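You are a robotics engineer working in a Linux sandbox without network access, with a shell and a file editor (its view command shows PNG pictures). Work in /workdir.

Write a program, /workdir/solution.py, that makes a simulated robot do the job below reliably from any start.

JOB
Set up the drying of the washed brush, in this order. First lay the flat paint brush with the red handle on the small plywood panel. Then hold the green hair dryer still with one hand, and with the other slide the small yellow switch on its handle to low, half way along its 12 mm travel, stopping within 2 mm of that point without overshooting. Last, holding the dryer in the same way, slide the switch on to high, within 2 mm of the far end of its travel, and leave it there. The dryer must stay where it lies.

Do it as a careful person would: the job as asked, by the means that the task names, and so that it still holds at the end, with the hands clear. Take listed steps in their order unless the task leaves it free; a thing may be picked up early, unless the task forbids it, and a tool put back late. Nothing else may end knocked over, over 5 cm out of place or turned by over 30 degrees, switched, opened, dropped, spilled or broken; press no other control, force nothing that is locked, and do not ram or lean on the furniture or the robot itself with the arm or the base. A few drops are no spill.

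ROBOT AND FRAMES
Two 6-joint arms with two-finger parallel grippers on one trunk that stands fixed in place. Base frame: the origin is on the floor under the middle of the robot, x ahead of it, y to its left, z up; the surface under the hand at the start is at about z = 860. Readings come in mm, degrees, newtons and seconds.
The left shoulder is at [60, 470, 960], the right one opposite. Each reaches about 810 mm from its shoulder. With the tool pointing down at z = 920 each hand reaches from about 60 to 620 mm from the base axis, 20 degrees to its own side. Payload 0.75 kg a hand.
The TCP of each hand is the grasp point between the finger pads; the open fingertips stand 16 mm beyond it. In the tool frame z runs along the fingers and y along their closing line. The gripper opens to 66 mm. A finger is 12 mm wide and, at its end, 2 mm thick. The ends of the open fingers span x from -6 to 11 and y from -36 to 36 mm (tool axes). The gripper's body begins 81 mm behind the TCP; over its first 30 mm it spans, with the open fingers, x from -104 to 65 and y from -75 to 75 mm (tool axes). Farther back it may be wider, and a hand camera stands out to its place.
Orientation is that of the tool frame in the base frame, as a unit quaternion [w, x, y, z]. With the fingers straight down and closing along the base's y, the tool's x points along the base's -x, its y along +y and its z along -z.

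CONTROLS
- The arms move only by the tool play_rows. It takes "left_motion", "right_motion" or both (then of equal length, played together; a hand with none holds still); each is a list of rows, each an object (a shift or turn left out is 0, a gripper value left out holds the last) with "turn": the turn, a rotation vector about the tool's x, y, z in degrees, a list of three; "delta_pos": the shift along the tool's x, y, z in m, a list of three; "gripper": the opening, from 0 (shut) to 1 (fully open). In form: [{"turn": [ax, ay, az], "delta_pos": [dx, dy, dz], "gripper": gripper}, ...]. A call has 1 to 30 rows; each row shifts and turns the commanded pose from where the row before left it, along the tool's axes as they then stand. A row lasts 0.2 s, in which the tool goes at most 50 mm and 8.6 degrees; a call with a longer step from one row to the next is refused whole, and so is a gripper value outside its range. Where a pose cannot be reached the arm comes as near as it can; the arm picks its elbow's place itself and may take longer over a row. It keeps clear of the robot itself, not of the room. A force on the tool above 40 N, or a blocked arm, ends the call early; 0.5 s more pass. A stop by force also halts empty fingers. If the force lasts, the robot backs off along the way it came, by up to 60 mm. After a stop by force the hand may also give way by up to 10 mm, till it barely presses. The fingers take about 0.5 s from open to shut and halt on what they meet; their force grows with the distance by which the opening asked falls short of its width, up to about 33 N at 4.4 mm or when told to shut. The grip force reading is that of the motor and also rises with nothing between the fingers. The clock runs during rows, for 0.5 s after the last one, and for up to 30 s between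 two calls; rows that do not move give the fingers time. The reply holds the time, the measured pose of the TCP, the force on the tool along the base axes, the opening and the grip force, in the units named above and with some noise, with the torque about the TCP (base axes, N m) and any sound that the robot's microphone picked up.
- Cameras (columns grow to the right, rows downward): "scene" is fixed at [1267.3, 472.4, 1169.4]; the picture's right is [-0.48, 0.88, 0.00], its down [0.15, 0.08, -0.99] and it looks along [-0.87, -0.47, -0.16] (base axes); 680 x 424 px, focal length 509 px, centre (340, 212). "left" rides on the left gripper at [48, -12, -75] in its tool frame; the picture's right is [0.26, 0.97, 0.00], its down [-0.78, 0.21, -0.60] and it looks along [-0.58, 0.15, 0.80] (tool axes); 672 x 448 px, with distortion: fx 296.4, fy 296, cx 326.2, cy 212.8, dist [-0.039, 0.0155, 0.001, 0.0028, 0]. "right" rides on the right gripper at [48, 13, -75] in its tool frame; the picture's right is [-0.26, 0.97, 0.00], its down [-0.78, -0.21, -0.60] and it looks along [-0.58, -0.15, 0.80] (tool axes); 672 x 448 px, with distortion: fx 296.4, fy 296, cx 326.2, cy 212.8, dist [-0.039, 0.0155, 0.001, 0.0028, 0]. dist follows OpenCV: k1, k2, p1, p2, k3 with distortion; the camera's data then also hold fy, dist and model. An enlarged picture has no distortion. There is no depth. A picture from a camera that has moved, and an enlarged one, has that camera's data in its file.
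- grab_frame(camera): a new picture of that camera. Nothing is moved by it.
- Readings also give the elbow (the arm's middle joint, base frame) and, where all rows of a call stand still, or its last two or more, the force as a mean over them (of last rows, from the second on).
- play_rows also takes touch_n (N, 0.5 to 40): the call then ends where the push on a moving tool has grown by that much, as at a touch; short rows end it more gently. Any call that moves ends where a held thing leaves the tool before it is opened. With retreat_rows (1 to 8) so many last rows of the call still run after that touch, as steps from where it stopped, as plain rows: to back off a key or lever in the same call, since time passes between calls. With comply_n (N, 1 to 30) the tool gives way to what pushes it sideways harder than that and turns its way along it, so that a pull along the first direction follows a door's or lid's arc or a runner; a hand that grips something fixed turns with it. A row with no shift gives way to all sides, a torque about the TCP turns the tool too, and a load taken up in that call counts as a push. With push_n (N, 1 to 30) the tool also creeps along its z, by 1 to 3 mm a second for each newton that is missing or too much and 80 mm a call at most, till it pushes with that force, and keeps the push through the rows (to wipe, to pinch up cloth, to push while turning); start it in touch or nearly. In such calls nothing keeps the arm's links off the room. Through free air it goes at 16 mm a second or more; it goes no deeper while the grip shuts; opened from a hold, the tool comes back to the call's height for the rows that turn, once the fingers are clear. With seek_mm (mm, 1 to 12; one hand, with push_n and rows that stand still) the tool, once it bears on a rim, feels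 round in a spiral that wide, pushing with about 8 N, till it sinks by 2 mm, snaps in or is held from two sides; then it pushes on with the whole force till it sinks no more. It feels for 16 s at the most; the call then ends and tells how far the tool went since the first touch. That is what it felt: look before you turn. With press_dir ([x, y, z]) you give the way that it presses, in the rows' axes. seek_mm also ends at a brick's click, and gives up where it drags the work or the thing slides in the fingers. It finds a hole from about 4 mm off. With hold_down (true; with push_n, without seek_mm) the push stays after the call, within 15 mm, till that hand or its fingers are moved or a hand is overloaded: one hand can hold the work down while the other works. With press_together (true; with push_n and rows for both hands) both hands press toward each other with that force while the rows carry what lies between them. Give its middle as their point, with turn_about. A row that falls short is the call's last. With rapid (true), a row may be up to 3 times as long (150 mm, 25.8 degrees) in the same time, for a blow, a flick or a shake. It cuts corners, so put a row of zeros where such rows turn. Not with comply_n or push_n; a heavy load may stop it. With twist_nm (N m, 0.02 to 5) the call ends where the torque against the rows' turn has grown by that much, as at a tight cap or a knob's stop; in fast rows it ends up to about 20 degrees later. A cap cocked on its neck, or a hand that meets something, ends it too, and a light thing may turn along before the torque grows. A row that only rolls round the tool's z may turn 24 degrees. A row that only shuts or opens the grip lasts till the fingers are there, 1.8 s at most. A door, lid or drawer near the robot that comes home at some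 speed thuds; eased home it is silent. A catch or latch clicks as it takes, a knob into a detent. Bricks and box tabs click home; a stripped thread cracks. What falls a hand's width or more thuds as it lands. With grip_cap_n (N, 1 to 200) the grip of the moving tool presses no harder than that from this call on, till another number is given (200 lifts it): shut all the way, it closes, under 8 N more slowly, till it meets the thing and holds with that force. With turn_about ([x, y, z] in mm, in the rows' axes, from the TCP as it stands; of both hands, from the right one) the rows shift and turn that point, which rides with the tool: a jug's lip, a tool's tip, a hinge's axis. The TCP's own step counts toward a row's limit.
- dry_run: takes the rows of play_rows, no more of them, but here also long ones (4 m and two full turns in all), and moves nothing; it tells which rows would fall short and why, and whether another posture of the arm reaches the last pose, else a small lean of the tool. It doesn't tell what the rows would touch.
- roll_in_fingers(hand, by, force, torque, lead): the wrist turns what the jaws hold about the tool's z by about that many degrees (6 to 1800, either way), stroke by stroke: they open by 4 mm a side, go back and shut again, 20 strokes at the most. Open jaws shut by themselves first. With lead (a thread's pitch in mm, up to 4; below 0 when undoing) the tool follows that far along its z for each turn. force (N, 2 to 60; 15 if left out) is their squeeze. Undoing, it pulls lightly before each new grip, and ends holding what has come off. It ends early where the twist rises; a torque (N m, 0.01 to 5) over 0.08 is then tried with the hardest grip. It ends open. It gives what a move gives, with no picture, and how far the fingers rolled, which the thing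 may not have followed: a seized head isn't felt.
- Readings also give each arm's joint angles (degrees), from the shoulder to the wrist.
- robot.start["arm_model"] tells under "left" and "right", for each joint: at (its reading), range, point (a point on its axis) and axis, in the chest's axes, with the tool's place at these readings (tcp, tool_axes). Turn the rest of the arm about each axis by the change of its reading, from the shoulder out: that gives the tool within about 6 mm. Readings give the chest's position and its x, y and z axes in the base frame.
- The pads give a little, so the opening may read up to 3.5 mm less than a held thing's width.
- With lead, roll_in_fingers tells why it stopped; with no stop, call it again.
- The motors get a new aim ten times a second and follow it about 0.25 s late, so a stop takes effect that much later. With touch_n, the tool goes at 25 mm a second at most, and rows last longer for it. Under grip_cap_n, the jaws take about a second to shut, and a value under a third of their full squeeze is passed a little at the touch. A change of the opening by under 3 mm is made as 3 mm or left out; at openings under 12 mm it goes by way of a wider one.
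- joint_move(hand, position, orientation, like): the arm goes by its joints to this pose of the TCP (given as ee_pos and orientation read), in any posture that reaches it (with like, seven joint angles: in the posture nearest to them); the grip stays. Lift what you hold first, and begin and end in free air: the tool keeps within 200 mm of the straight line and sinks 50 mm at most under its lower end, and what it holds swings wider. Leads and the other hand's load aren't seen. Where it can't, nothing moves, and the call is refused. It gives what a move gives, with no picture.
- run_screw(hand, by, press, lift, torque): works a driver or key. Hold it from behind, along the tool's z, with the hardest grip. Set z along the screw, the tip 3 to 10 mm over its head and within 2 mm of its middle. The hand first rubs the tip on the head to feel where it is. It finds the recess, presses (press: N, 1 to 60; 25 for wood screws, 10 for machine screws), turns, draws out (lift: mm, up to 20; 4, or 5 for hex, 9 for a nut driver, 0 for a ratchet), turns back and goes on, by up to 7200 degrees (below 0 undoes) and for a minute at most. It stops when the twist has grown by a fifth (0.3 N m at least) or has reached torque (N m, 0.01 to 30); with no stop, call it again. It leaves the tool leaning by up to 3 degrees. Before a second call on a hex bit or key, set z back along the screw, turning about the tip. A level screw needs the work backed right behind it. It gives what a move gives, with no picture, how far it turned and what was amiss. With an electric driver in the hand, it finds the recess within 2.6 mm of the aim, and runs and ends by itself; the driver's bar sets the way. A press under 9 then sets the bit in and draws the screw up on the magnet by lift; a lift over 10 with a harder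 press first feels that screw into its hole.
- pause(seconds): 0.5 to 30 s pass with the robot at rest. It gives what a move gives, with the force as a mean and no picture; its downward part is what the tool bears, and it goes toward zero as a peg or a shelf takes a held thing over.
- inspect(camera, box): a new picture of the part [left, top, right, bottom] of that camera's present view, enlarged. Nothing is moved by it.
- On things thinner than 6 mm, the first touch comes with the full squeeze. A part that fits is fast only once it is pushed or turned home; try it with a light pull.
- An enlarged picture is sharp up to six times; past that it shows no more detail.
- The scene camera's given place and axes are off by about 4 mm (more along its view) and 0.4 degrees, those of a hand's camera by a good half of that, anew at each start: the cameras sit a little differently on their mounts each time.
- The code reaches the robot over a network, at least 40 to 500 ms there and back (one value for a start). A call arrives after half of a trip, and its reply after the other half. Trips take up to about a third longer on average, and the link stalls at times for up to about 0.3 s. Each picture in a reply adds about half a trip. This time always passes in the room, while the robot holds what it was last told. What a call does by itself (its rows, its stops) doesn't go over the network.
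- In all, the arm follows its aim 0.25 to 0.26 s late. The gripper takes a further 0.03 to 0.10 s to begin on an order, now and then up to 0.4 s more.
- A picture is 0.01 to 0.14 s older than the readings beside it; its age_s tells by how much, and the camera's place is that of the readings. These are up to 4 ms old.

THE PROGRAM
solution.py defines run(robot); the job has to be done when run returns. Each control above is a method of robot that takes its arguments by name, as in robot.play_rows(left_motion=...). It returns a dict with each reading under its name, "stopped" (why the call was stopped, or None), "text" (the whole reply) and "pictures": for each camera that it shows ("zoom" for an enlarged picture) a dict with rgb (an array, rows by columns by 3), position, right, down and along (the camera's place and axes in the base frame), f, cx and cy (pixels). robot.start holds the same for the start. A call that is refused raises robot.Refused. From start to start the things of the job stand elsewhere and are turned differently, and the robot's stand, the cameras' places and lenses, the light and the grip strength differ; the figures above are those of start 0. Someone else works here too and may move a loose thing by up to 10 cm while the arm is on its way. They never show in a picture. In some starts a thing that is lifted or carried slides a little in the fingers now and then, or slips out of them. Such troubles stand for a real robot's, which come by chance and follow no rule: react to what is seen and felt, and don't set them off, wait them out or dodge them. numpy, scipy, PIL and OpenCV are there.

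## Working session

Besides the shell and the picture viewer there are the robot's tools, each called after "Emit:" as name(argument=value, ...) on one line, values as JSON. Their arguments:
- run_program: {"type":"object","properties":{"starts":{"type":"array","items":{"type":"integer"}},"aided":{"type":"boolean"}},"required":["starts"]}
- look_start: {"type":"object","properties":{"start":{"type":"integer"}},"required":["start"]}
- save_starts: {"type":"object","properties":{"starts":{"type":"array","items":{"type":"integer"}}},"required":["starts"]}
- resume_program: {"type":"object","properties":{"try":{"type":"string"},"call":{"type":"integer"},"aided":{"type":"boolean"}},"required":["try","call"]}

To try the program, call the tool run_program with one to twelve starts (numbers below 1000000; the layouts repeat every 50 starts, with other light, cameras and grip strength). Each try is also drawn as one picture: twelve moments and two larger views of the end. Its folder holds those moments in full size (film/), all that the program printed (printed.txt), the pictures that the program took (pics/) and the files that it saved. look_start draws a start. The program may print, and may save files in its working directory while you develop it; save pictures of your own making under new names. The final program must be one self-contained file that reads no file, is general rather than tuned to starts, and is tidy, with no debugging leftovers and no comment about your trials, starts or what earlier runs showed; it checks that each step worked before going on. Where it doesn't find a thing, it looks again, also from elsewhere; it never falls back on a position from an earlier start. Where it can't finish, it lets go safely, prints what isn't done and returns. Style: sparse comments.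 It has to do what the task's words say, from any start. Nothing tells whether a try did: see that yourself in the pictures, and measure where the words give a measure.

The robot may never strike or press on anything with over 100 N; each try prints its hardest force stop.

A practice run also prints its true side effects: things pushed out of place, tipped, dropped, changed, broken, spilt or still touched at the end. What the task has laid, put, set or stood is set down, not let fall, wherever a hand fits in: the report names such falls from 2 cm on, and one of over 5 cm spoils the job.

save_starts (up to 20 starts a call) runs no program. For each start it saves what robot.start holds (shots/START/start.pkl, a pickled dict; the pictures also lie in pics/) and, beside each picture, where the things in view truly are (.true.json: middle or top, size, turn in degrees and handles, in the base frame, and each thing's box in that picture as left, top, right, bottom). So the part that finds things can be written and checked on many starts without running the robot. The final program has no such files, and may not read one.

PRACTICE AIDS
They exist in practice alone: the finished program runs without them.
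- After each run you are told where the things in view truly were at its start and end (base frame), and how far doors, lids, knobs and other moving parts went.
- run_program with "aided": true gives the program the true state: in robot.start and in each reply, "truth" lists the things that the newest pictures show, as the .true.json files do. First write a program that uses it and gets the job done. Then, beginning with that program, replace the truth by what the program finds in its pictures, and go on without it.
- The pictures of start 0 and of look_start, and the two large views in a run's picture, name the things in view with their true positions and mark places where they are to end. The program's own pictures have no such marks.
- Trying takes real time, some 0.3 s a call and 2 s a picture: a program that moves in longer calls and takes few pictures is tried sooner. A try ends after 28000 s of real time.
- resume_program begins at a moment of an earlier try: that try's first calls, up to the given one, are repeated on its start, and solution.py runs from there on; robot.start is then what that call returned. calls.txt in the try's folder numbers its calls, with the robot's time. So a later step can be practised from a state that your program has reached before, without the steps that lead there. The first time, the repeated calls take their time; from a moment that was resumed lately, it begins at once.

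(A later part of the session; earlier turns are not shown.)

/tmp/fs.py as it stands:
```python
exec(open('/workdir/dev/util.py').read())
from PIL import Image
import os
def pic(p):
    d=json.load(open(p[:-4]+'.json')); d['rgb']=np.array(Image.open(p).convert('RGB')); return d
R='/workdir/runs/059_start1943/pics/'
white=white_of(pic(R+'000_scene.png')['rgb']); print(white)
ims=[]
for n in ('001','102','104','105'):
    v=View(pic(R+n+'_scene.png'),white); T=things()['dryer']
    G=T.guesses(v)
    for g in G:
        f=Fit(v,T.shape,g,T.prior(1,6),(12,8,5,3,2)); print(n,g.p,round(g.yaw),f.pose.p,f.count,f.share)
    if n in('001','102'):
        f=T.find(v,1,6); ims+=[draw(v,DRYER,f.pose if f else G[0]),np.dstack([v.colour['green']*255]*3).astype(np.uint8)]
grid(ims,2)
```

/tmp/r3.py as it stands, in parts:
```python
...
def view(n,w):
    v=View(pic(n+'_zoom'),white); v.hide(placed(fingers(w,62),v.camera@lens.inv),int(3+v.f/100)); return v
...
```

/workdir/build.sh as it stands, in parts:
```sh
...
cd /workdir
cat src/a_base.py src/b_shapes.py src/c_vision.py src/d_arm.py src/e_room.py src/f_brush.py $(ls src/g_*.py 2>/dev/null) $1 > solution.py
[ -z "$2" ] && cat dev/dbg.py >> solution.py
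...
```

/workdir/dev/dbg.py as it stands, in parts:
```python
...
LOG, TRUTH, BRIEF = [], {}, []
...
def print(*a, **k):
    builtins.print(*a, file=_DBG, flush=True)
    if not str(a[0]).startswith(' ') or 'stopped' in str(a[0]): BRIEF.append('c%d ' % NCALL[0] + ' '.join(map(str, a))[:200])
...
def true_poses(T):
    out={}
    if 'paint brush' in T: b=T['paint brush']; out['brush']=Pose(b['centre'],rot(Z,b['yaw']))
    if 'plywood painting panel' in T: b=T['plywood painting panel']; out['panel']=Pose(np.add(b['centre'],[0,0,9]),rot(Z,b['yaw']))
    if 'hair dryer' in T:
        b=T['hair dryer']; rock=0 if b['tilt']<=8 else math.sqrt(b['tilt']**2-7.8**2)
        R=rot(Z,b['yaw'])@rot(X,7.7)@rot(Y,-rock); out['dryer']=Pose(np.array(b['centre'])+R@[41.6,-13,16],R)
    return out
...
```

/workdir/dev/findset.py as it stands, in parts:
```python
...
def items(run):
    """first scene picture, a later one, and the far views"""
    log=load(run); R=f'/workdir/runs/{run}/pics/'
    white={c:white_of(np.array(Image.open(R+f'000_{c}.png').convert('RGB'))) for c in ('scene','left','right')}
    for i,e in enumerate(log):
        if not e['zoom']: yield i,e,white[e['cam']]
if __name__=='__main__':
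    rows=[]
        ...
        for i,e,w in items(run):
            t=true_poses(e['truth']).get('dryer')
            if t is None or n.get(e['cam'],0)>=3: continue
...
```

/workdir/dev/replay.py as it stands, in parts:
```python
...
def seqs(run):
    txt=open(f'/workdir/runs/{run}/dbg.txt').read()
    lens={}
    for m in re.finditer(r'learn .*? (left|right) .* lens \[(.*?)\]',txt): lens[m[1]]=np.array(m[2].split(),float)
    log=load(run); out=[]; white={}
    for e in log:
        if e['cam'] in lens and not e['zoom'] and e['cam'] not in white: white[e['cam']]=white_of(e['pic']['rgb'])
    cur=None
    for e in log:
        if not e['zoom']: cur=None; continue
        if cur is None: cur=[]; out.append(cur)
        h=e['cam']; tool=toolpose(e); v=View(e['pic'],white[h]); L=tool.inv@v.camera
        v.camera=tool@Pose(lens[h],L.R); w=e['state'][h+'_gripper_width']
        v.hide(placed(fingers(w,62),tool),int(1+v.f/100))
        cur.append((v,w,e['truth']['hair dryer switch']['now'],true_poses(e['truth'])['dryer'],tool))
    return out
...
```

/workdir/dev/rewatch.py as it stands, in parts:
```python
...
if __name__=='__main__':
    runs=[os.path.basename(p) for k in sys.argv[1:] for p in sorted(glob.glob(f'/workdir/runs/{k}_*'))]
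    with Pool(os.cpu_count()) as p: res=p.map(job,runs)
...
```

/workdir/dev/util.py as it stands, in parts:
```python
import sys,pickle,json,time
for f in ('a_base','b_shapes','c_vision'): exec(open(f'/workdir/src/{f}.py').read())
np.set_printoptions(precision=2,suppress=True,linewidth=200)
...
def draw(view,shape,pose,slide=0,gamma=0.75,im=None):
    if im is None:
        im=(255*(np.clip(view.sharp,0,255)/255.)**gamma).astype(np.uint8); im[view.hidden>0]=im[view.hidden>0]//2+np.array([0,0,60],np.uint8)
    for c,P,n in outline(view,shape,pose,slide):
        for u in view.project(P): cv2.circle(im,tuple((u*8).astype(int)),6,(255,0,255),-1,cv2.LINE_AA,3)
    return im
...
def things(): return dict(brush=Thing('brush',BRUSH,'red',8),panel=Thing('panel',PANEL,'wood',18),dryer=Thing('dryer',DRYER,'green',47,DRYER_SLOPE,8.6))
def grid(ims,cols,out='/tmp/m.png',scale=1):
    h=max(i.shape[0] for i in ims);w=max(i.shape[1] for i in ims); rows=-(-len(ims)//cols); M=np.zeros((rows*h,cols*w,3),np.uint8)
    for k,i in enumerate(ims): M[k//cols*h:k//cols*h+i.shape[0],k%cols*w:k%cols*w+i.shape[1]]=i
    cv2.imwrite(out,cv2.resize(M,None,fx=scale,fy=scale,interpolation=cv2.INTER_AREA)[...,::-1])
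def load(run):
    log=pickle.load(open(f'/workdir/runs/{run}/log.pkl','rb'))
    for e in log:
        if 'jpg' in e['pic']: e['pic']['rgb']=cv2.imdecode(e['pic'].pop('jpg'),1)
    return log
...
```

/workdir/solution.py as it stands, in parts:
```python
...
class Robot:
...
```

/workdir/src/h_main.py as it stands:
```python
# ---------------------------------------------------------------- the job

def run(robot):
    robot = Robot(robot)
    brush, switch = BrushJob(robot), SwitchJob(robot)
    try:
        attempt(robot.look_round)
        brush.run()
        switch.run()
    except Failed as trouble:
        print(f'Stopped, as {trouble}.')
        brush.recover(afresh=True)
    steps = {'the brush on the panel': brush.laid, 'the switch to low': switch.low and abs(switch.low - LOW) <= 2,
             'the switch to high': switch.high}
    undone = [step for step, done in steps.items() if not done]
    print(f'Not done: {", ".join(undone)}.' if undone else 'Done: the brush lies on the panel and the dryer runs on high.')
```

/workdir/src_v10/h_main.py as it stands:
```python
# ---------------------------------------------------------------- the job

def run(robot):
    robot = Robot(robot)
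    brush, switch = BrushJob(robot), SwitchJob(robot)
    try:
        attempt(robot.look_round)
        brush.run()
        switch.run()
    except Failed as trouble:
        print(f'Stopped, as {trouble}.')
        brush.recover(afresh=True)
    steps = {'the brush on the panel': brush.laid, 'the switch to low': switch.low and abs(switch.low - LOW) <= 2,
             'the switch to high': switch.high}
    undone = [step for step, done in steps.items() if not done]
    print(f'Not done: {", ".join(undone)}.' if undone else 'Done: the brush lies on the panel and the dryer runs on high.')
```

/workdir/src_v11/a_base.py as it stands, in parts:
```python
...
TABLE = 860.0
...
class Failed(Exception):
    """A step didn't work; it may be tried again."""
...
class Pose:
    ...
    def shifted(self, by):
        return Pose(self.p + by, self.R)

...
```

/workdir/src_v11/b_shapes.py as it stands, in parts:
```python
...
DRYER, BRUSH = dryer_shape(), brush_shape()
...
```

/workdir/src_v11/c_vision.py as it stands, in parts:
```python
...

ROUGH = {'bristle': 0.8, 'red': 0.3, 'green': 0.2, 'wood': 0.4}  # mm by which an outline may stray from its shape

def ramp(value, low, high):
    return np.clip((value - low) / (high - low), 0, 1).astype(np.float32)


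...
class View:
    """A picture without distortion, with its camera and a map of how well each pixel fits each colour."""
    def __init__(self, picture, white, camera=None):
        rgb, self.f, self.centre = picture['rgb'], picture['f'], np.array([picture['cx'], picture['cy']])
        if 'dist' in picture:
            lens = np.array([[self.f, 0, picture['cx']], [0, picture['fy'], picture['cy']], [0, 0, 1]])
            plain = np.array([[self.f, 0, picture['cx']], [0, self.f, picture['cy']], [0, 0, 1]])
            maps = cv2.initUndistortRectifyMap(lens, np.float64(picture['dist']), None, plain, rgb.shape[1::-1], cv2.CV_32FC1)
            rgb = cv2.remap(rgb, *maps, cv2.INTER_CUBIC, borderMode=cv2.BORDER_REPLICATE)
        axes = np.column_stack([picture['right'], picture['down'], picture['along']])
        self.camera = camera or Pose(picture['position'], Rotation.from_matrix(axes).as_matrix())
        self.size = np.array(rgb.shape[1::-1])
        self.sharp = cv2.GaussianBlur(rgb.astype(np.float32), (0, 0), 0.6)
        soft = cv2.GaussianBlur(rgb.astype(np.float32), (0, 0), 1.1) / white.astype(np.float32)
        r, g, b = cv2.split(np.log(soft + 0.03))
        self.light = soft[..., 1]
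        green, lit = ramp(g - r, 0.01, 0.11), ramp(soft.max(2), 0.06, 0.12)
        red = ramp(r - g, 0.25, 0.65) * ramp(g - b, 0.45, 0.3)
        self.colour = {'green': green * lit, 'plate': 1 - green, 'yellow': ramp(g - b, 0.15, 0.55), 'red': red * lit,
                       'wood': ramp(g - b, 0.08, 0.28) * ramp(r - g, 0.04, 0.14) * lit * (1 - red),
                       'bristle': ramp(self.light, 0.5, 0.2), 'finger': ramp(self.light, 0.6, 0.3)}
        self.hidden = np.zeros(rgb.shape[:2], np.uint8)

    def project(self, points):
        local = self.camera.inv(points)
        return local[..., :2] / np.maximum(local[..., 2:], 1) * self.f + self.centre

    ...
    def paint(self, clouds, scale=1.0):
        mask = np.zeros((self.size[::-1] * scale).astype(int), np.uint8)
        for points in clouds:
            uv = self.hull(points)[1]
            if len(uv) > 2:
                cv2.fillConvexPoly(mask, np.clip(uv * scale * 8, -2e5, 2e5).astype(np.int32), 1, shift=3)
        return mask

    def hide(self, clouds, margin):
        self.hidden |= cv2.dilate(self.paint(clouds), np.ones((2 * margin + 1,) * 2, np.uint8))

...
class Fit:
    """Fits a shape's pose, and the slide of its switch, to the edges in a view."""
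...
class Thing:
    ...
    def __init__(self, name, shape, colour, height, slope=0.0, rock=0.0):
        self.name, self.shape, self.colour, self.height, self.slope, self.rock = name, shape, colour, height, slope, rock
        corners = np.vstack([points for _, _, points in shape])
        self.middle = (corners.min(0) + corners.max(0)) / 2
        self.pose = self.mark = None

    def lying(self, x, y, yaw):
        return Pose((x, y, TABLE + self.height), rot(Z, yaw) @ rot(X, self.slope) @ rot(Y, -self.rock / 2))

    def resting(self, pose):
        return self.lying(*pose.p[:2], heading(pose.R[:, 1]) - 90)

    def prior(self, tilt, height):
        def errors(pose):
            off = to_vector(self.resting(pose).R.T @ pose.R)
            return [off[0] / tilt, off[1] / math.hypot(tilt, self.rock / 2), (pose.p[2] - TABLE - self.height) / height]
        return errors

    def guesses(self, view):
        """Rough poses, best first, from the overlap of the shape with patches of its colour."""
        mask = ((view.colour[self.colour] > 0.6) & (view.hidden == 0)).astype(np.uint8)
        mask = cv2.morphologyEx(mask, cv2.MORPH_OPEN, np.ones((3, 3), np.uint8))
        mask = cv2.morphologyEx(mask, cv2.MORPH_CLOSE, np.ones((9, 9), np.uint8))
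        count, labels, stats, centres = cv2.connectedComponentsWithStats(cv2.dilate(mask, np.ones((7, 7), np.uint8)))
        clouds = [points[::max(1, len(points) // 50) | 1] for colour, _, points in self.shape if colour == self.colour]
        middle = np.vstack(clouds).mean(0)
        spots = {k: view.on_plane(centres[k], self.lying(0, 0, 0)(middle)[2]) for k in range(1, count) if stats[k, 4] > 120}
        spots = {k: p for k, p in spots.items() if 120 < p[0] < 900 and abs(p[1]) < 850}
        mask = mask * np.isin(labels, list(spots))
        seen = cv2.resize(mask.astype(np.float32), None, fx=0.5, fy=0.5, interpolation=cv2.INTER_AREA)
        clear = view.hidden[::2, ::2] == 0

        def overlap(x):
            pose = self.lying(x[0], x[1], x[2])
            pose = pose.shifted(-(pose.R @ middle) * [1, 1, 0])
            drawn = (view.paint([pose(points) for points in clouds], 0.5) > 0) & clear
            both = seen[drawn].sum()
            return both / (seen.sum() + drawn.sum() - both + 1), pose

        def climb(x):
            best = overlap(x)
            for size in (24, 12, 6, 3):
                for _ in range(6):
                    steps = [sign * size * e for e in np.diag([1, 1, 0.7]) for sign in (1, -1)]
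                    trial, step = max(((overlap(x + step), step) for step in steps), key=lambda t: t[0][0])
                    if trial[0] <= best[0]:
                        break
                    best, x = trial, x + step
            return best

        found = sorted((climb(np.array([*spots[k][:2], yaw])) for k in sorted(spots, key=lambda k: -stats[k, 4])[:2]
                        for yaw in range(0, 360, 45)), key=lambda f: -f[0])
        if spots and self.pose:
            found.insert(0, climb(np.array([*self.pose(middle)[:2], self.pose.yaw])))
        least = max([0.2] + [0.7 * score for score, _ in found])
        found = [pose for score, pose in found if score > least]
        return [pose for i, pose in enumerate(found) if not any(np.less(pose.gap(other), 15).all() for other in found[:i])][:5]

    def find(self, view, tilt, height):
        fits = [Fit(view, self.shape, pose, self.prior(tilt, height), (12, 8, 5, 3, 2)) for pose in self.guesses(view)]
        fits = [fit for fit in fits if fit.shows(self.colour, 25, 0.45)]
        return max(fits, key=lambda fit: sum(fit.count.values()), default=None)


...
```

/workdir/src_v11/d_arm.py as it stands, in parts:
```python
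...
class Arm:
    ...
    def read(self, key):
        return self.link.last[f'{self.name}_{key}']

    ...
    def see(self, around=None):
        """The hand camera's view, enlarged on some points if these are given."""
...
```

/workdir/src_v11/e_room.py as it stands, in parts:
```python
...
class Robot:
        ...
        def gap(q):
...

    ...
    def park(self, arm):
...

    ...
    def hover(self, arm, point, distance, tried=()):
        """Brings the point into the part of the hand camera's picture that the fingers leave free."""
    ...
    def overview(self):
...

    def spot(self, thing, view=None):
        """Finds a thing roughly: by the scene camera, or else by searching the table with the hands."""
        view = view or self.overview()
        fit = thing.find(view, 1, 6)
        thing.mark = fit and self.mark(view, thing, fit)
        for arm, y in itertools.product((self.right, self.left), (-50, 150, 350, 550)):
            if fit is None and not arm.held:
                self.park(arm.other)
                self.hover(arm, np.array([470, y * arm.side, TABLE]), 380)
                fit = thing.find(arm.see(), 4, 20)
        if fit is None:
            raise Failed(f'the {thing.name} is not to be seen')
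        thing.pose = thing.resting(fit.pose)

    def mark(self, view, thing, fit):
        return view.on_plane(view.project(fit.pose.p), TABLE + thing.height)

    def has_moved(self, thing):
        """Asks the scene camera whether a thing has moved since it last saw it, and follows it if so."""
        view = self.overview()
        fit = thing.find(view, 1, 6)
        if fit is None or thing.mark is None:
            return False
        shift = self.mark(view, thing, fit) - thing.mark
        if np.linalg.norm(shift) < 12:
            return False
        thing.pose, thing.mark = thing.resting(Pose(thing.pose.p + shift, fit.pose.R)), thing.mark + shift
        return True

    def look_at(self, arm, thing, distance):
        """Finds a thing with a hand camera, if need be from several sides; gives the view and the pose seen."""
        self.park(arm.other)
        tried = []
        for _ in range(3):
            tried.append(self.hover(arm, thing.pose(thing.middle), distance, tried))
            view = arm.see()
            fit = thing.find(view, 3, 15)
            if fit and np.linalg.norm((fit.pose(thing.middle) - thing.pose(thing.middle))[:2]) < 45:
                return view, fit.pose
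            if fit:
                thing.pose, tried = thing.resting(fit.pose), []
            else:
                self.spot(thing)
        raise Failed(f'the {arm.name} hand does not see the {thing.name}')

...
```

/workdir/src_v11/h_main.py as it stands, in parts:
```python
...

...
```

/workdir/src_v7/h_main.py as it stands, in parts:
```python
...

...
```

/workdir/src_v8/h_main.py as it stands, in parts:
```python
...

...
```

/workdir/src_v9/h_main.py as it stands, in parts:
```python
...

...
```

```bash
cd /workdir && python3 - <<'E'
def sub(path, a, b):
    s = open(path).read(); assert s.count(a) == 1, (path, a, s.count(a)); open(path, 'w').write(s.replace(a, b))
sub('src/c_vision.py', """        self.colour = {'green': green * lit, 'plate': 1 - green, 'yellow': ramp(g - b, 0.15, 0.55), 'red': red * lit,
                       'wood': ramp(g - b, 0.08, 0.28) * ramp(r - g, 0.04, 0.14) * lit * (1 - red),
""", """        self.colour = {'green': green * lit * ramp(g - b, -0.18, -0.09), 'plate': 1 - green, 'yellow': ramp(g - b, 0.15, 0.55),
                       'red': red * lit, 'wood': ramp(g - b, 0.08, 0.28) * ramp(r - g, 0.04, 0.14) * lit * (1 - red),
""")
s=open('src/c_vision.py').read()
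a=s.index("        mask = mask * np.isin(labels, list(spots))"); b=s.index("        least = max([0.2]")
sub('src/c_vision.py', s[a:b], """        clear = view.hidden[::2, ::2] == 0

        def overlap(x, seen):
            pose = self.lying(*x)
            pose = pose.shifted(-(pose.R @ middle) * [1, 1, 0])
            drawn = (view.paint([pose(points) for points in clouds], 0.5) > 0) & clear
            both = seen[drawn].sum()
            return both / (seen.sum() + drawn.sum() - both + 1), pose

        def climb(place, yaw):
            patches = mask * np.isin(labels, [k for k in spots if np.linalg.norm(spots[k] - place) < 250])
            seen = cv2.resize(patches.astype(np.float32), None, fx=0.5, fy=0.5, interpolation=cv2.INTER_AREA)
            x = np.array([*place[:2], yaw])
            best = overlap(x, seen)
            for size in (24, 12, 6, 3):
                for _ in range(6):
                    steps = [sign * size * e for e in np.diag([1, 1, 0.7]) for sign in (1, -1)]
                    trial, step = max(((overlap(x + step, seen), step) for step in steps), key=lambda t: t[0][0])
                    if trial[0] <= best[0]:
                        break
                    best, x = trial, x + step
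            return best

        largest = sorted(spots, key=lambda k: -stats[k, 4])[:3]
        found = sorted((climb(spots[k], yaw) for k in largest for yaw in range(0, 360, 45)), key=lambda f: -f[0])
        if spots and self.pose:
            found.insert(0, climb(self.pose(middle), self.pose.yaw))
""")
sub('src/c_vision.py', """        self.pose = self.mark = None
""", """        self.pose, self.mark, self.missed = None, None, False
""")
s=open('src/e_room.py').read()
a=s.index("    def spot(self"); b=s.index("    def mark(self")
sub('src/e_room.py', s[a:b], """    def spot(self, thing, view=None):
        \"\"\"Finds a thing roughly: by the scene camera, or by a search if that doesn't see it or a hand has just missed it.\"\"\"
        view, missed, thing.missed = view or self.overview(), thing.missed, False
        fit = thing.find(view, 1, 6)
        thing.mark = fit and self.mark(view, thing, fit)
        thing.pose = thing.resting(fit.pose if fit and not missed else self.search(thing))

    def search(self, thing):
        for arm, y in itertools.product((self.right, self.left), (-50, 150, 350, 550)):
            if not arm.held:
                self.park(arm.other)
                self.hover(arm, np.array([470, y * arm.side, TABLE]), 380)
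                fit = thing.find(arm.see(), 4, 20)
                if fit:
                    return fit.pose
        raise Failed(f'the {thing.name} is not to be seen')

""")
sub('src/e_room.py', """        if np.linalg.norm(shift) < 12:
""", """        if not 12 < np.linalg.norm(shift) < 220:
""")
sub('src/e_room.py', """        self.park(arm.other)
        tried = []
        for _ in range(3):
            tried.append(""", """        tried, thing.missed = [], True
        for _ in range(3):
            self.park(arm.other)
            tried.append(""")
sub('src/e_room.py', """ < 45:
                return view, fit.pose""", """ < 45:
                thing.missed = False
                return view, fit.pose""")
E
awk 'length>130' src/*.py
cat > dev/findtest.py <<'E'
import sys,glob,os,pickle
from multiprocessing import Pool
import numpy as np
def env(src):
    g={'__name__':'x'}; exec(open('/workdir/dev/findset.py').read(),g)
    for f in ('c_vision',): exec(open(f'/workdir/{src}/{f}.py').read(),g)
    g['cv2'].setNumThreads(1); return g
OLD,NEW=env('src_v11'),env('src')
def job(run):
    out=[]; n={}
    for i,e,w in NEW['items'](run):
        n[e['cam']]=n.get(e['cam'],0)+1
        if n[e['cam']]>(4 if e['cam']=='scene' else 2): continue
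        T=NEW['true_poses'](e['truth'])
        names=(('dryer','panel','brush') if n['scene']==1 else ('dryer','panel') if n['scene']>2 else ()) if e['cam']=='scene' else ('dryer','panel','brush')
        for name in names:
            if name not in T: continue
            res=[]
            for g in (OLD,NEW):
                v=g['View'](e['pic'],w)
                if e['cam']!='scene':
                    u=v.project(T[name].p)
                    if not ((u>60)&(u<v.size-60)).all(): break
                    v.hide(g['placed'](g['fingers'](66,62),g['toolpose'](e)),4)
                f=g['things']()[name].find(v,*((1,6) if e['cam']=='scene' else (3,15)))
                res.append(None if f is None else (round(f.pose.gap(T[name])[0]),sum(f.count.values())))
            if res: out.append((run,i,e['cam'],name,*res))
    return out
if __name__=='__main__':
    runs=[os.path.basename(p) for k in sys.argv[1:] for p in sorted(glob.glob(f'/workdir/runs/{k}_*'))]
    with Pool(2) as p: R=sum(p.map(job,runs),[])
    pickle.dump(R,open('/tmp/findtest.pkl','wb'))
    print(len(R),'none',sum(r[4] is None for r in R),sum(r[5] is None for r in R))
    for r in R:
        a,b=r[4:]
        if (a is None)!=(b is None) or (a and (abs(a[0]-b[0])>6 or abs(a[1]-b[1])>12)): print(r)
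E
export OMP_NUM_THREADS=1 OPENBLAS_NUM_THREADS=1; python3 /tmp/fs.py | cut -c1-150; time python3 dev/findtest.py 055 056
```

```text
[203. 200. 186.]
001 [ 567.17 -142.73  907.  ] 98 [ 564.12 -143.8   904.5 ] {'yellow': 9, 'plate': 9, 'green': 113} {'yellow': 0.9, 'plate': 0.6428571428571429, 'green
001 [ 486.34 -109.63  907.  ] -154 [ 499.83 -100.39  908.47] {'yellow': 0, 'plate': 0, 'green': 53} {'yellow': 0.0, 'plate': 0.0, 'green': 0.353333333
102 [ 570.37 -145.22  907.  ] 93 [ 563.85 -143.89  904.24] {'yellow': 10, 'plate': 9, 'green': 111} {'yellow': 1.0, 'plate': 0.6428571428571429, 'gree
102 [ 493.  -103.1  907. ] -157 [499.96 -98.79 908.81] {'yellow': 0, 'plate': 1, 'green': 52} {'yellow': 0.0, 'plate': 0.08333333333333333, 'green': 0
102 [ 480.95 -116.73  907.  ] -150 [494.91 -99.97 908.66] {'yellow': 0, 'plate': 1, 'green': 47} {'yellow': 0.0, 'plate': 0.09090909090909091, 'green'
104 [ 565.59 -144.24  907.  ] 94 [ 563.63 -145.03  903.71] {'yellow': 9, 'plate': 9, 'green': 118} {'yellow': 0.9, 'plate': 0.6428571428571429, 'green
104 [ 492.38 -106.08  907.  ] -157 [ 499.34 -101.57  908.77] {'yellow': 0, 'plate': 0, 'green': 53} {'yellow': 0.0, 'plate': 0.0, 'green': 0.353333333
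105 [ 569.27 -145.02  907.  ] 93 [ 564.2  -143.38  904.57] {'yellow': 9, 'plate': 9, 'green': 113} {'yellow': 0.9, 'plate': 0.6428571428571429, 'green
105 [ 487.65 -106.73  907.  ] -154 [ 499.54 -100.14  909.14] {'yellow': 0, 'plate': 0, 'green': 53} {'yellow': 0.0, 'plate': 0.0, 'green': 0.353333333
336 none 24 22
('055_start602', 1, 'left', 'dryer', (323, 43), (4, 171))
('055_start606', 1, 'right', 'dryer', (444, 42), None)
('055_start606', 2, 'right', 'dryer', None, (26, 197))
('055_start608', 13, 'scene', 'dryer', (6, 136), None)
('055_start608', 15, 'scene', 'dryer', (6, 137), None)
('056_start616', 0, 'scene', 'dryer', None, (6, 141))
('056_start616', 13, 'scene', 'dryer', None, (4, 141))
('056_start619', 1, 'left', 'dryer', None, (8, 101))
('056_start621', 8, 'right', 'dryer', None, (8, 246))
('056_start623', 1, 'left', 'dryer', (334, 35), (15, 119))
real	2m0.871s
user	3m49.592s
sys	0m0.762s
```

```bash
cd /workdir && cat > /tmp/fs2.py <<'E'
import sys
exec(open('/workdir/dev/findset.py').read().split("if __name__")[0])
ims=[]
for run,k in (('055_start608',13),('056_start616',0)):
  for i,e,w in items(run):
    if i==k:
        v=View(e['pic'],w); T=things()['dryer']; G=T.guesses(v); print(w,true_poses(e['truth'])['dryer'].p)
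        for g in G:
            f=Fit(v,T.shape,g,T.prior(1,6),(12,8,5,3,2)); print(g.p,round(g.yaw),f.pose.p,f.count)
        ims+=[draw(v,DRYER,G[0]) if G else v.sharp.astype(np.uint8),np.dstack([v.colour['green']*255]*3).astype(np.uint8)]
grid(ims,2)
E
python3 /tmp/fs2.py
```

```text
[214. 199. 182.] [528.78 -52.16 908.45]
[914.59 268.64 907.  ] 36 [914.59 268.64 907.  ] {'green': 0}
[901.89 320.41 907.  ] 60 [901.89 320.41 907.  ] {'green': 0}
[854.57 385.32 907.  ] 95 [854.57 385.32 907.  ] {'green': 0}
[908.94 209.81 907.  ] 10 [908.94 209.81 907.  ] {'green': 0}
[838.73 345.19 907.  ] 177 [838.73 345.19 907.  ] {'green': 0}
[226. 203. 182.] [ 435.67 -180.97  905.11]
[ 421.66 -166.8   907.  ] -40 [ 439.81 -180.36  909.41] {'yellow': 9, 'plate': 6, 'green': 126}
```

View /tmp/m.png

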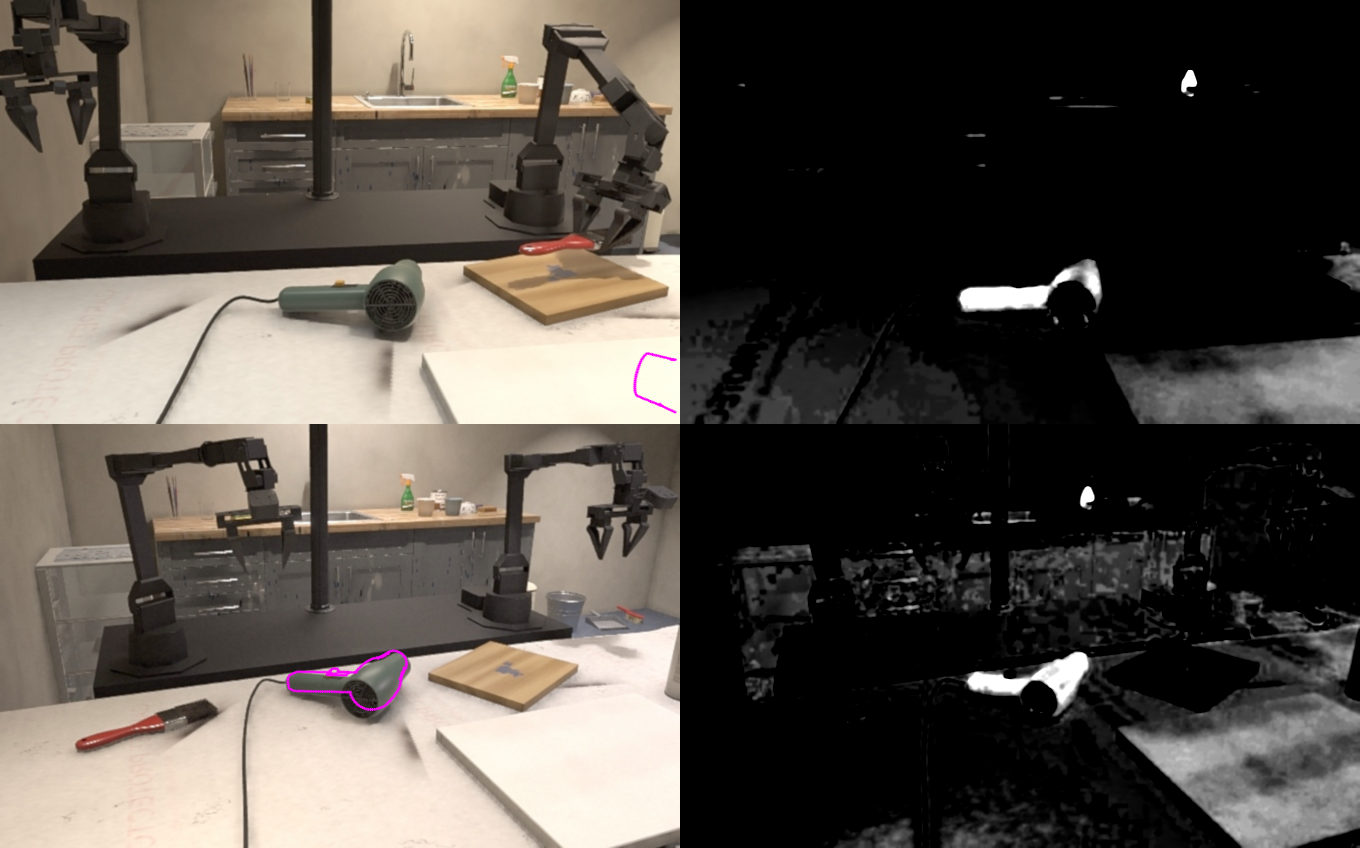

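```bash
cd /workdir && python3 - <<'E'
def sub(path, a, b):
    s = open(path).read(); assert s.count(a) == 1, (path, a, s.count(a)); open(path, 'w').write(s.replace(a, b))
s=open('src/c_vision.py').read()
a=s.index("        self.colour = {"); b=s.index("                       'bristle'")
sub('src/c_vision.py', s[a:b], """        self.colour = {'green': green * lit * ramp(g - b, -0.18, -0.09) * ramp(self.light, 1.1, 0.95),
                       'plate': 1 - green, 'yellow': ramp(g - b, 0.15, 0.55), 'red': red * lit,
                       'wood': ramp(g - b, 0.08, 0.28) * ramp(r - g, 0.04, 0.14) * lit * (1 - red),
""")
a=s.index("        largest = sorted("); b=s.index("    def find(self")
sub('src/c_vision.py', s[a:b], """        found = [climb(self.pose(middle), self.pose.yaw)] if self.pose else []
        for k in sorted(spots, key=lambda k: -stats[k, 4])[:3]:
            climbs = sorted((climb(spots[k], yaw) for yaw in range(0, 360, 45)), key=lambda each: -each[0])
            found += [each for each in climbs if each[0] > 0.7 * climbs[0][0]]
        found = [pose for score, pose in found if score > 0.2]
        return [pose for i, pose in enumerate(found) if not any(np.less(pose.gap(other), 15).all() for other in found[:i])]

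""")
sub('src/c_vision.py', '"""Rough poses, best first, from', '"""Rough poses from')
E
export OMP_NUM_THREADS=1 OPENBLAS_NUM_THREADS=1; time python3 dev/findtest.py 054 055 056 057 058; python3 - <<'E'
import pickle
R=pickle.load(open('/tmp/findtest.pkl','rb'))
print('bad new:',[r for r in R if r[5] and r[5][0]>45])
print('none new scene:',[r[:4] for r in R if not r[5] and r[2]=='scene'])
print('none new hand:',[r[:4] for r in R if not r[5] and r[2]!='scene'])
E
```

```text
836 none 57 44
('054_start41', 2, 'right', 'dryer', None, (10, 196))
('054_start437', 3, 'right', 'dryer', (20, 188), (20, 204))
('054_start437', 6, 'right', 'dryer', None, (12, 269))
('054_start46', 3, 'right', 'dryer', None, (9, 259))
('054_start46', 5, 'right', 'dryer', None, (8, 247))
('054_start47', 5, 'right', 'dryer', None, (10, 260))
('055_start602', 1, 'left', 'dryer', (323, 43), (4, 171))
('055_start606', 1, 'right', 'dryer', (444, 42), (24, 77))
('055_start606', 2, 'right', 'dryer', None, (26, 197))
('055_start608', 0, 'scene', 'dryer', None, (4, 125))
('056_start616', 0, 'scene', 'dryer', None, (6, 142))
('056_start616', 13, 'scene', 'dryer', None, (4, 140))
('056_start619', 1, 'left', 'dryer', None, (8, 101))
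('056_start621', 8, 'right', 'dryer', None, (8, 246))
('056_start623', 1, 'left', 'dryer', (334, 35), (15, 119))
('056_start623', 6, 'right', 'panel', (13, 48), (61, 51))
('057_start625', 1, 'right', 'dryer', None, (13, 94))
('057_start629', 1, 'left', 'dryer', None, (2, 86))
('058_start641', 2, 'right', 'dryer', (14, 30), (169, 28))
bad new: [('054_start147', 0, 'scene', 'brush', (118, 35), (118, 35)), ('054_start147', 5, 'right', 'panel', (61, 48), (61, 48)), ('054_start437', 1, 'left', 'brush', (100, 47), (100, 47)), ('055_start601', 1, 'left', 'brush', (48, 81), (48, 81)), ('055_start601', 2, 'left', 'brush', (65, 70), (65, 70)), ('055_start605', 3, 'left', 'brush', (53, 67), (53, 67)), ('056_start616', 4, 'right', 'brush', (50, 123), (50, 123)), ('056_start623', 6, 'right', 'panel', (13, 48), (61, 51)), ('057_start635', 3, 'right', 'panel', (50, 56), (50, 56)), ('057_start635', 5, 'right', 'panel', (91, 41), (91, 41)), ('058_start641', 2, 'right', 'dryer', (14, 30), (169, 28)), ('058_start642', 2, 'left', 'brush', (52, 49), (52, 49))]
none new scene: [('055_start605', 0, 'scene', 'brush'), ('057_start627', 17, 'scene', 'dryer')]
none new hand: [('054_start146', 3, 'right', 'panel'), ('054_start147', 3, 'right', 'panel'), ('054_start41', 2, 'right', 'panel'), ('054_start44', 1, 'left', 'brush'), ('054_start46', 3, 'right', 'panel'), ('054_start47', 1, 'left', 'brush'), ('054_start478', 1, 'left', 'brush'), ('054_start96', 2, 'right', 'panel'), ('054_start97', 1, 'left', 'brush'), ('055_start602', 1, 'left', 'brush'), ('055_start603', 1, 'left', 'brush'), ('055_start604', 5, 'right', 'brush'), ('055_start606', 2, 'right', 'panel'), ('055_start607', 1, 'left', 'brush'), ('055_start607', 2, 'right', 'dryer'), ('055_start609', 1, 'right', 'dryer'), ('055_start610', 1, 'right',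 'dryer'), ('056_start612', 1, 'left', 'brush'), ('056_start612', 2, 'right', 'dryer'), ('056_start613', 1, 'left', 'brush'), ('056_start615', 1, 'left', 'brush'), ('056_start615', 5, 'right', 'brush'), ('056_start616', 2, 'left', 'brush'), ('056_start620', 1, 'left', 'brush'), ('056_start621', 1, 'left', 'brush'), ('056_start623', 1, 'left', 'brush'), ('057_start625', 4, 'right', 'brush'), ('057_start627', 1, 'left', 'brush'), ('057_start628', 1, 'left', 'brush'), ('057_start630', 1, 'left', 'brush'), ('057_start630', 3, 'right', 'panel'), ('057_start630', 4, 'left', 'dryer'), ('057_start634', 1, 'left', 'brush'), ('058_start638', 1, 'right', 'dryer'), ('058_start638', 4, 'right', 'brush'), ('058_start640', 2, 'right', 'panel'), ('058_start641', 3, 'left', 'dryer'), ('058_start643', 2, 'right', 'panel'), ('058_start643', 2, 'right', 'brush'), ('058_start645', 1, 'left', 'brush'), ('058_start645', 5, 'right', 'brush'), ('058_start648', 1, 'left', 'brush')]
real	4m58.612s
user	9m24.974s
sys	0m1.766s
```

```bash
cd /workdir && ./build.sh src/h_main.py && cat >> solution.py <<'E'

_spot = Robot.spot
def spot(self, thing, view=None):
    thing.missed = True; BRIEF.append('search ' + thing.name); _spot(self, thing, view)
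Robot.spot = spot
E
python3 -c "import solution"
```

```text
1662 solution.py
```

Emit:
run_program(starts=[1943,608,606,648,44,25], aided=true)

```text
start 1943: the program ran to its end; ended at 296 s after 212 calls; force stops 0; side effects: none; picture: runs/060_start1943/film.png
truly, at the start (base frame, mm): paint brush middle [586.0, -457.0, 868.0], turned 127.0 degrees; plywood painting panel middle [496.0, 182.0, 869.0], turned 41.0 degrees; hair dryer middle [552.0, -189.0, 891.0], turned 97.0 degrees; hair dryer switch middle [563.0, -145.0, 911.0], slid to -0.0 (shut 0.0, open 12.0); hair dryer impeller middle [480.0, -141.0, 900.0], turned to -1.5 degrees (shut 0.0, open 360.0)
truly, at the end (base frame, mm): paint brush middle [510.0, 189.0, 886.0], turned 45.0 degrees; plywood painting panel middle [500.0, 178.0, 869.0], turned 42.0 degrees; hair dryer middle [552.0, -188.0, 891.0], turned 97.0 degrees; hair dryer switch middle [551.0, -146.0, 912.0], slid to 12.0 (shut 0.0, open 12.0); spray can cap middle [685.0, 450.0, 1034.0], turned -80.0 degrees; spray nozzle middle [647.0, 622.0, 1008.0], slid to -0.0 (shut 0.0, open 3.0); black spray can middle [685.0, 450.0, 943.0], turned -80.0 degrees; webbing spray can middle [647.0, 622.0, 929.0], turned -53.0 degrees; hair dryer impeller middle [480.0, -140.0, 900.0], turned to 333372.0 degrees (shut 0.0, open 360.0)
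truly, parts that move: hair dryer switch slides from 0 (shut) to 12 (open) mm: -0 at the start, -0 to 12 on the way, 12 at the end; hair dryer impeller turns from 0 (shut) to 360 (open) degrees: -1.5 at the start, -1.5 to 333372 on the way, 333372 at the end; spray nozzle slides from 0 (shut) to 3 (open) mm: -0 at the start, -0 to -0 on the way, -0 at the end
search dryer | search panel | search brush | x36/66 | right ferrule | left handle | laid c103 | search dryer | hold left 0/0 | (3.9) | (4.1) | (5.6) | s=5.8/5.6 | c186 The switch rests at 5.8 mm. | s=12.2/12.0 | c203 The switch rests at 12.2 mm. | c212 Done: the brush lies on the panel and the dryer runs on high.

start 608: the program ran to its end; ended at 301 s after 184 calls; force stops 0; side effects: none; picture: runs/060_start608/film.png
truly, at the start (base frame, mm): paint brush middle [434.0, -343.0, 868.0], turned -157.0 degrees; plywood painting panel middle [463.0, 327.0, 869.0], turned 106.0 degrees; hair dryer middle [499.0, -23.0, 888.0], turned -22.0 degrees; hair dryer switch middle [529.0, -52.0, 914.0], slid to -0.0 (shut 0.0, open 12.0); hair dryer impeller middle [573.0, 18.0, 906.0], turned to -0.3 degrees (shut 0.0, open 360.0)
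truly, at the end (base frame, mm): paint brush middle [463.0, 333.0, 886.0], turned 108.0 degrees; plywood painting panel middle [462.0, 327.0, 869.0], turned 106.0 degrees; hair dryer middle [500.0, -26.0, 888.0], turned -22.0 degrees; hair dryer switch middle [534.0, -44.0, 915.0], slid to 12.0 (shut 0.0, open 12.0)
truly, parts that move: hair dryer switch slides from 0 (shut) to 12 (open) mm: -0 at the start, -0 to 12 on the way, 12 at the end; hair dryer impeller turns from 0 (shut) to 360 (open) degrees: -0.3 at the start, -0.3 to 303925 on the way, 303925 at the end
search dryer | search panel | search brush | g39 | g38 | x-76/50 | right handle | left ferrule | laid c95 | search dryer | hold left 54/56 | (4.1) | (5.2) | s=5.2/5.2 | c160 The switch rests at 5.2 mm. | s=12.0/12.0 | c175 The switch rests at 12.0 mm. | c184 Done: the brush lies on the panel and the dryer runs on high.

start 606: the program ran to its end; ended at 341 s after 222 calls; force stops 0; side effects: none; picture: runs/060_start606/film.png
truly, at the start (base frame, mm): paint brush middle [487.0, -420.0, 868.0], turned -50.0 degrees; plywood painting panel middle [473.0, 315.0, 869.0], turned -146.0 degrees; hair dryer middle [554.0, -86.0, 891.0], turned 90.0 degrees; hair dryer switch middle [570.0, -44.0, 911.0], slid to -0.0 (shut 0.0, open 12.0); hair dryer impeller middle [489.0, -29.0, 900.0], turned to -1.6 degrees (shut 0.0, open 360.0)
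truly, at the end (base frame, mm): paint brush middle [470.0, 315.0, 886.0], turned -145.0 degrees; plywood painting panel middle [473.0, 315.0, 869.0], turned -146.0 degrees; hair dryer middle [553.0, -85.0, 891.0], turned 89.0 degrees; hair dryer switch middle [557.0, -43.0, 912.0], slid to 12.0 (shut 0.0, open 12.0); spray can cap middle [685.0, 550.0, 1034.0], turned -80.0 degrees
truly, parts that move: hair dryer switch slides from 0 (shut) to 12 (open) mm: -0 at the start, -0 to 12 on the way, 12 at the end; hair dryer impeller turns from 0 (shut) to 360 (open) degrees: -1.6 at the start, -1.6 to 294636 on the way, 294636 at the end
search dryer | search panel | search brush | c36 Brush: the brush is not where the right hand saw it. | search brush | x-76/50 | right handle | left ferrule | laid c110 | search dryer | hold right 54/57 | (3.8) | (3.0) | s=0.0/0.0 | (4.2) | (5.7) | s=5.7/5.6 | c198 The switch rests at 5.7 mm. | s=12.1/12.0 | c213 The switch rests at 11.9 mm. | c222 Done: the brush lies on the panel and the dryer runs on high.

start 648: the program ran to its end; ended at 261 s after 173 calls; force stops 0; side effects: none; picture: runs/060_start648/film.png
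truly, at the start (base frame, mm): paint brush middle [381.0, -315.0, 868.0], turned -71.0 degrees; plywood painting panel middle [412.0, 407.0, 869.0], turned -89.0 degrees; hair dryer middle [392.0, -79.0, 891.0], turned 3.0 degrees; hair dryer switch middle [434.0, -93.0, 910.0], slid to -0.0 (shut 0.0, open 12.0); hair dryer impeller middle [444.0, -11.0, 900.0], turned to -0.2 degrees (shut 0.0, open 360.0)
truly, at the end (base frame, mm): paint brush middle [412.0, 411.0, 886.0], turned 93.0 degrees; plywood painting panel middle [413.0, 407.0, 869.0], turned -89.0 degrees; hair dryer middle [391.0, -76.0, 888.0], turned 5.0 degrees; hair dryer switch middle [430.0, -77.0, 915.0], slid to 12.0 (shut 0.0, open 12.0)
truly, parts that move: hair dryer switch slides from 0 (shut) to 12 (open) mm: -0 at the start, -0 to 12 on the way, 12 at the end; hair dryer impeller turns from 0 (shut) to 360 (open) degrees: -0.2 at the start, -0.2 to 278509 on the way, 278509 at the end; spray nozzle slides from 0 (shut) to 3 (open) mm: -0 at the start, -0 to -0 on the way, -0 at the end
search dryer | search panel | search brush | x-76/50 | right handle | left ferrule | laid c90 | search dryer | hold left 54/56 | (3.7) | (3.8) | (5.4) | s=5.4/5.5 | c146 The switch rests at 5.4 mm. | s=12.0/12.0 | c164 The switch rests at 11.9 mm. | c173 Done: the brush lies on the panel and the dryer runs on high.

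start 44: the program ran to its end; ended at 373 s after 235 calls; force stops 0; side effects: none; picture: runs/060_start44/film.png
truly, at the start (base frame, mm): paint brush middle [456.0, -163.0, 868.0], turned -172.0 degrees; plywood painting panel middle [482.0, 342.0, 869.0], turned -101.0 degrees; hair dryer middle [382.0, 45.0, 887.0], turned -82.0 degrees; hair dryer switch middle [371.0, 4.0, 912.0], slid to -0.0 (shut 0.0, open 12.0)
truly, at the end (base frame, mm): paint brush middle [483.0, 344.0, 886.0], turned 80.0 degrees; plywood painting panel middle [480.0, 343.0, 869.0], turned -101.0 degrees; hair dryer middle [383.0, 43.0, 887.0], turned -83.0 degrees; hair dryer switch middle [384.0, 4.0, 914.0], slid to 12.0 (shut 0.0, open 12.0); black spray can middle [635.0, 550.0, 943.0], turned -80.0 degrees
truly, parts that move: hair dryer switch slides from 0 (shut) to 12 (open) mm: -0 at the start, -0 to 12 on the way, 12 at the end; hair dryer impeller turns from 0 (shut) to 360 (open) degrees: -1.8 at the start, -1.8 to -1.8 on the way, -1.8 at the end; spray nozzle slides from 0 (shut) to 3 (open) mm: -0 at the start, -0 to -0 on the way, -0 at the end
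search dryer | search panel | search brush | g-0 | g2 | x-76/50 | slid | search brush | g40 | g40 | x36/66 | right ferrule | left handle | laid c154 | search dryer | hold left 54/56 | (3.9) | (4.9) | s=4.9/4.8 | c211 The switch rests at 4.9 mm. | s=12.0/12.0 | c226 The switch rests at 12.0 mm. | c235 Done: the brush lies on the panel and the dryer runs on high.

start 25: the program ran to its end; ended at 335 s after 203 calls; force stops 0; side effects: none; picture: runs/060_start25/film.png
truly, at the start (base frame, mm): paint brush middle [554.0, -420.0, 868.0], turned 145.0 degrees; plywood painting panel middle [521.0, 125.0, 869.0], turned -83.0 degrees; hair dryer middle [532.0, -169.0, 891.0], turned 104.0 degrees; hair dryer switch middle [537.0, -125.0, 910.0], slid to -0.0 (shut 0.0, open 12.0); spray can cap middle [685.0, 500.0, 1034.0], turned -80.0 degrees; spray nozzle middle [647.0, 672.0, 1008.0], slid to -0.0 (shut 0.0, open 3.0); black spray can middle [685.0, 500.0, 943.0], turned -80.0 degrees; webbing spray can middle [647.0, 672.0, 929.0], turned -53.0 degrees; spray can cap middle [820.0, 465.0, 1034.0], turned -105.0 degrees; extractor fan pull cord middle [-148.0, -799.0, 1385.0], slid to -0.0 (shut 0.0, open 12.0)
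truly, at the end (base frame, mm): paint brush middle [516.0, 125.0, 886.0], turned -80.0 degrees; plywood painting panel middle [513.0, 124.0, 869.0], turned -82.0 degrees; hair dryer middle [530.0, -170.0, 891.0], turned 104.0 degrees; hair dryer switch middle [523.0, -128.0, 912.0], slid to 12.0 (shut 0.0, open 12.0); spray can cap middle [685.0, 500.0, 1034.0], turned -80.0 degrees; black spray can middle [685.0, 500.0, 943.0], turned -80.0 degrees
truly, parts that move: hair dryer switch slides from 0 (shut) to 12 (open) mm: -0 at the start, -0 to 12 on the way, 12 at the end; spray nozzle slides from 0 (shut) to 3 (open) mm: -0 at the start, -0 to -0 on the way, -0 at the end; extractor fan pull cord slides from 0 (shut) to 12 (open) mm: -0 at the start, -0 to -0 on the way, -0 at the end
search dryer | search panel | search brush | x36/66 | right ferrule | left handle | laid c95 | search dryer | hold left 0/0 | (4.6) | (5.1) | s=4.5/4.6 | (6.6) | s=6.7/6.8 | c183 The switch rests at 6.7 mm. | s=11.9/12.0 | c195 The switch rests at 11.9 mm. | c203 Done: the brush lies on the panel and the dryer runs on high.
```

```bash
cd /workdir && ./build.sh src/h_main.py nodbg && cp solution.py dev/solution_061.py && rm -rf src_v12 && cp -r src src_v12 && python3 -c "import solution" && grep -c "BRIEF\|truth\|pickle" solution.py; awk 'length>130' solution.py
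```

```text
1545 solution.py
0
```

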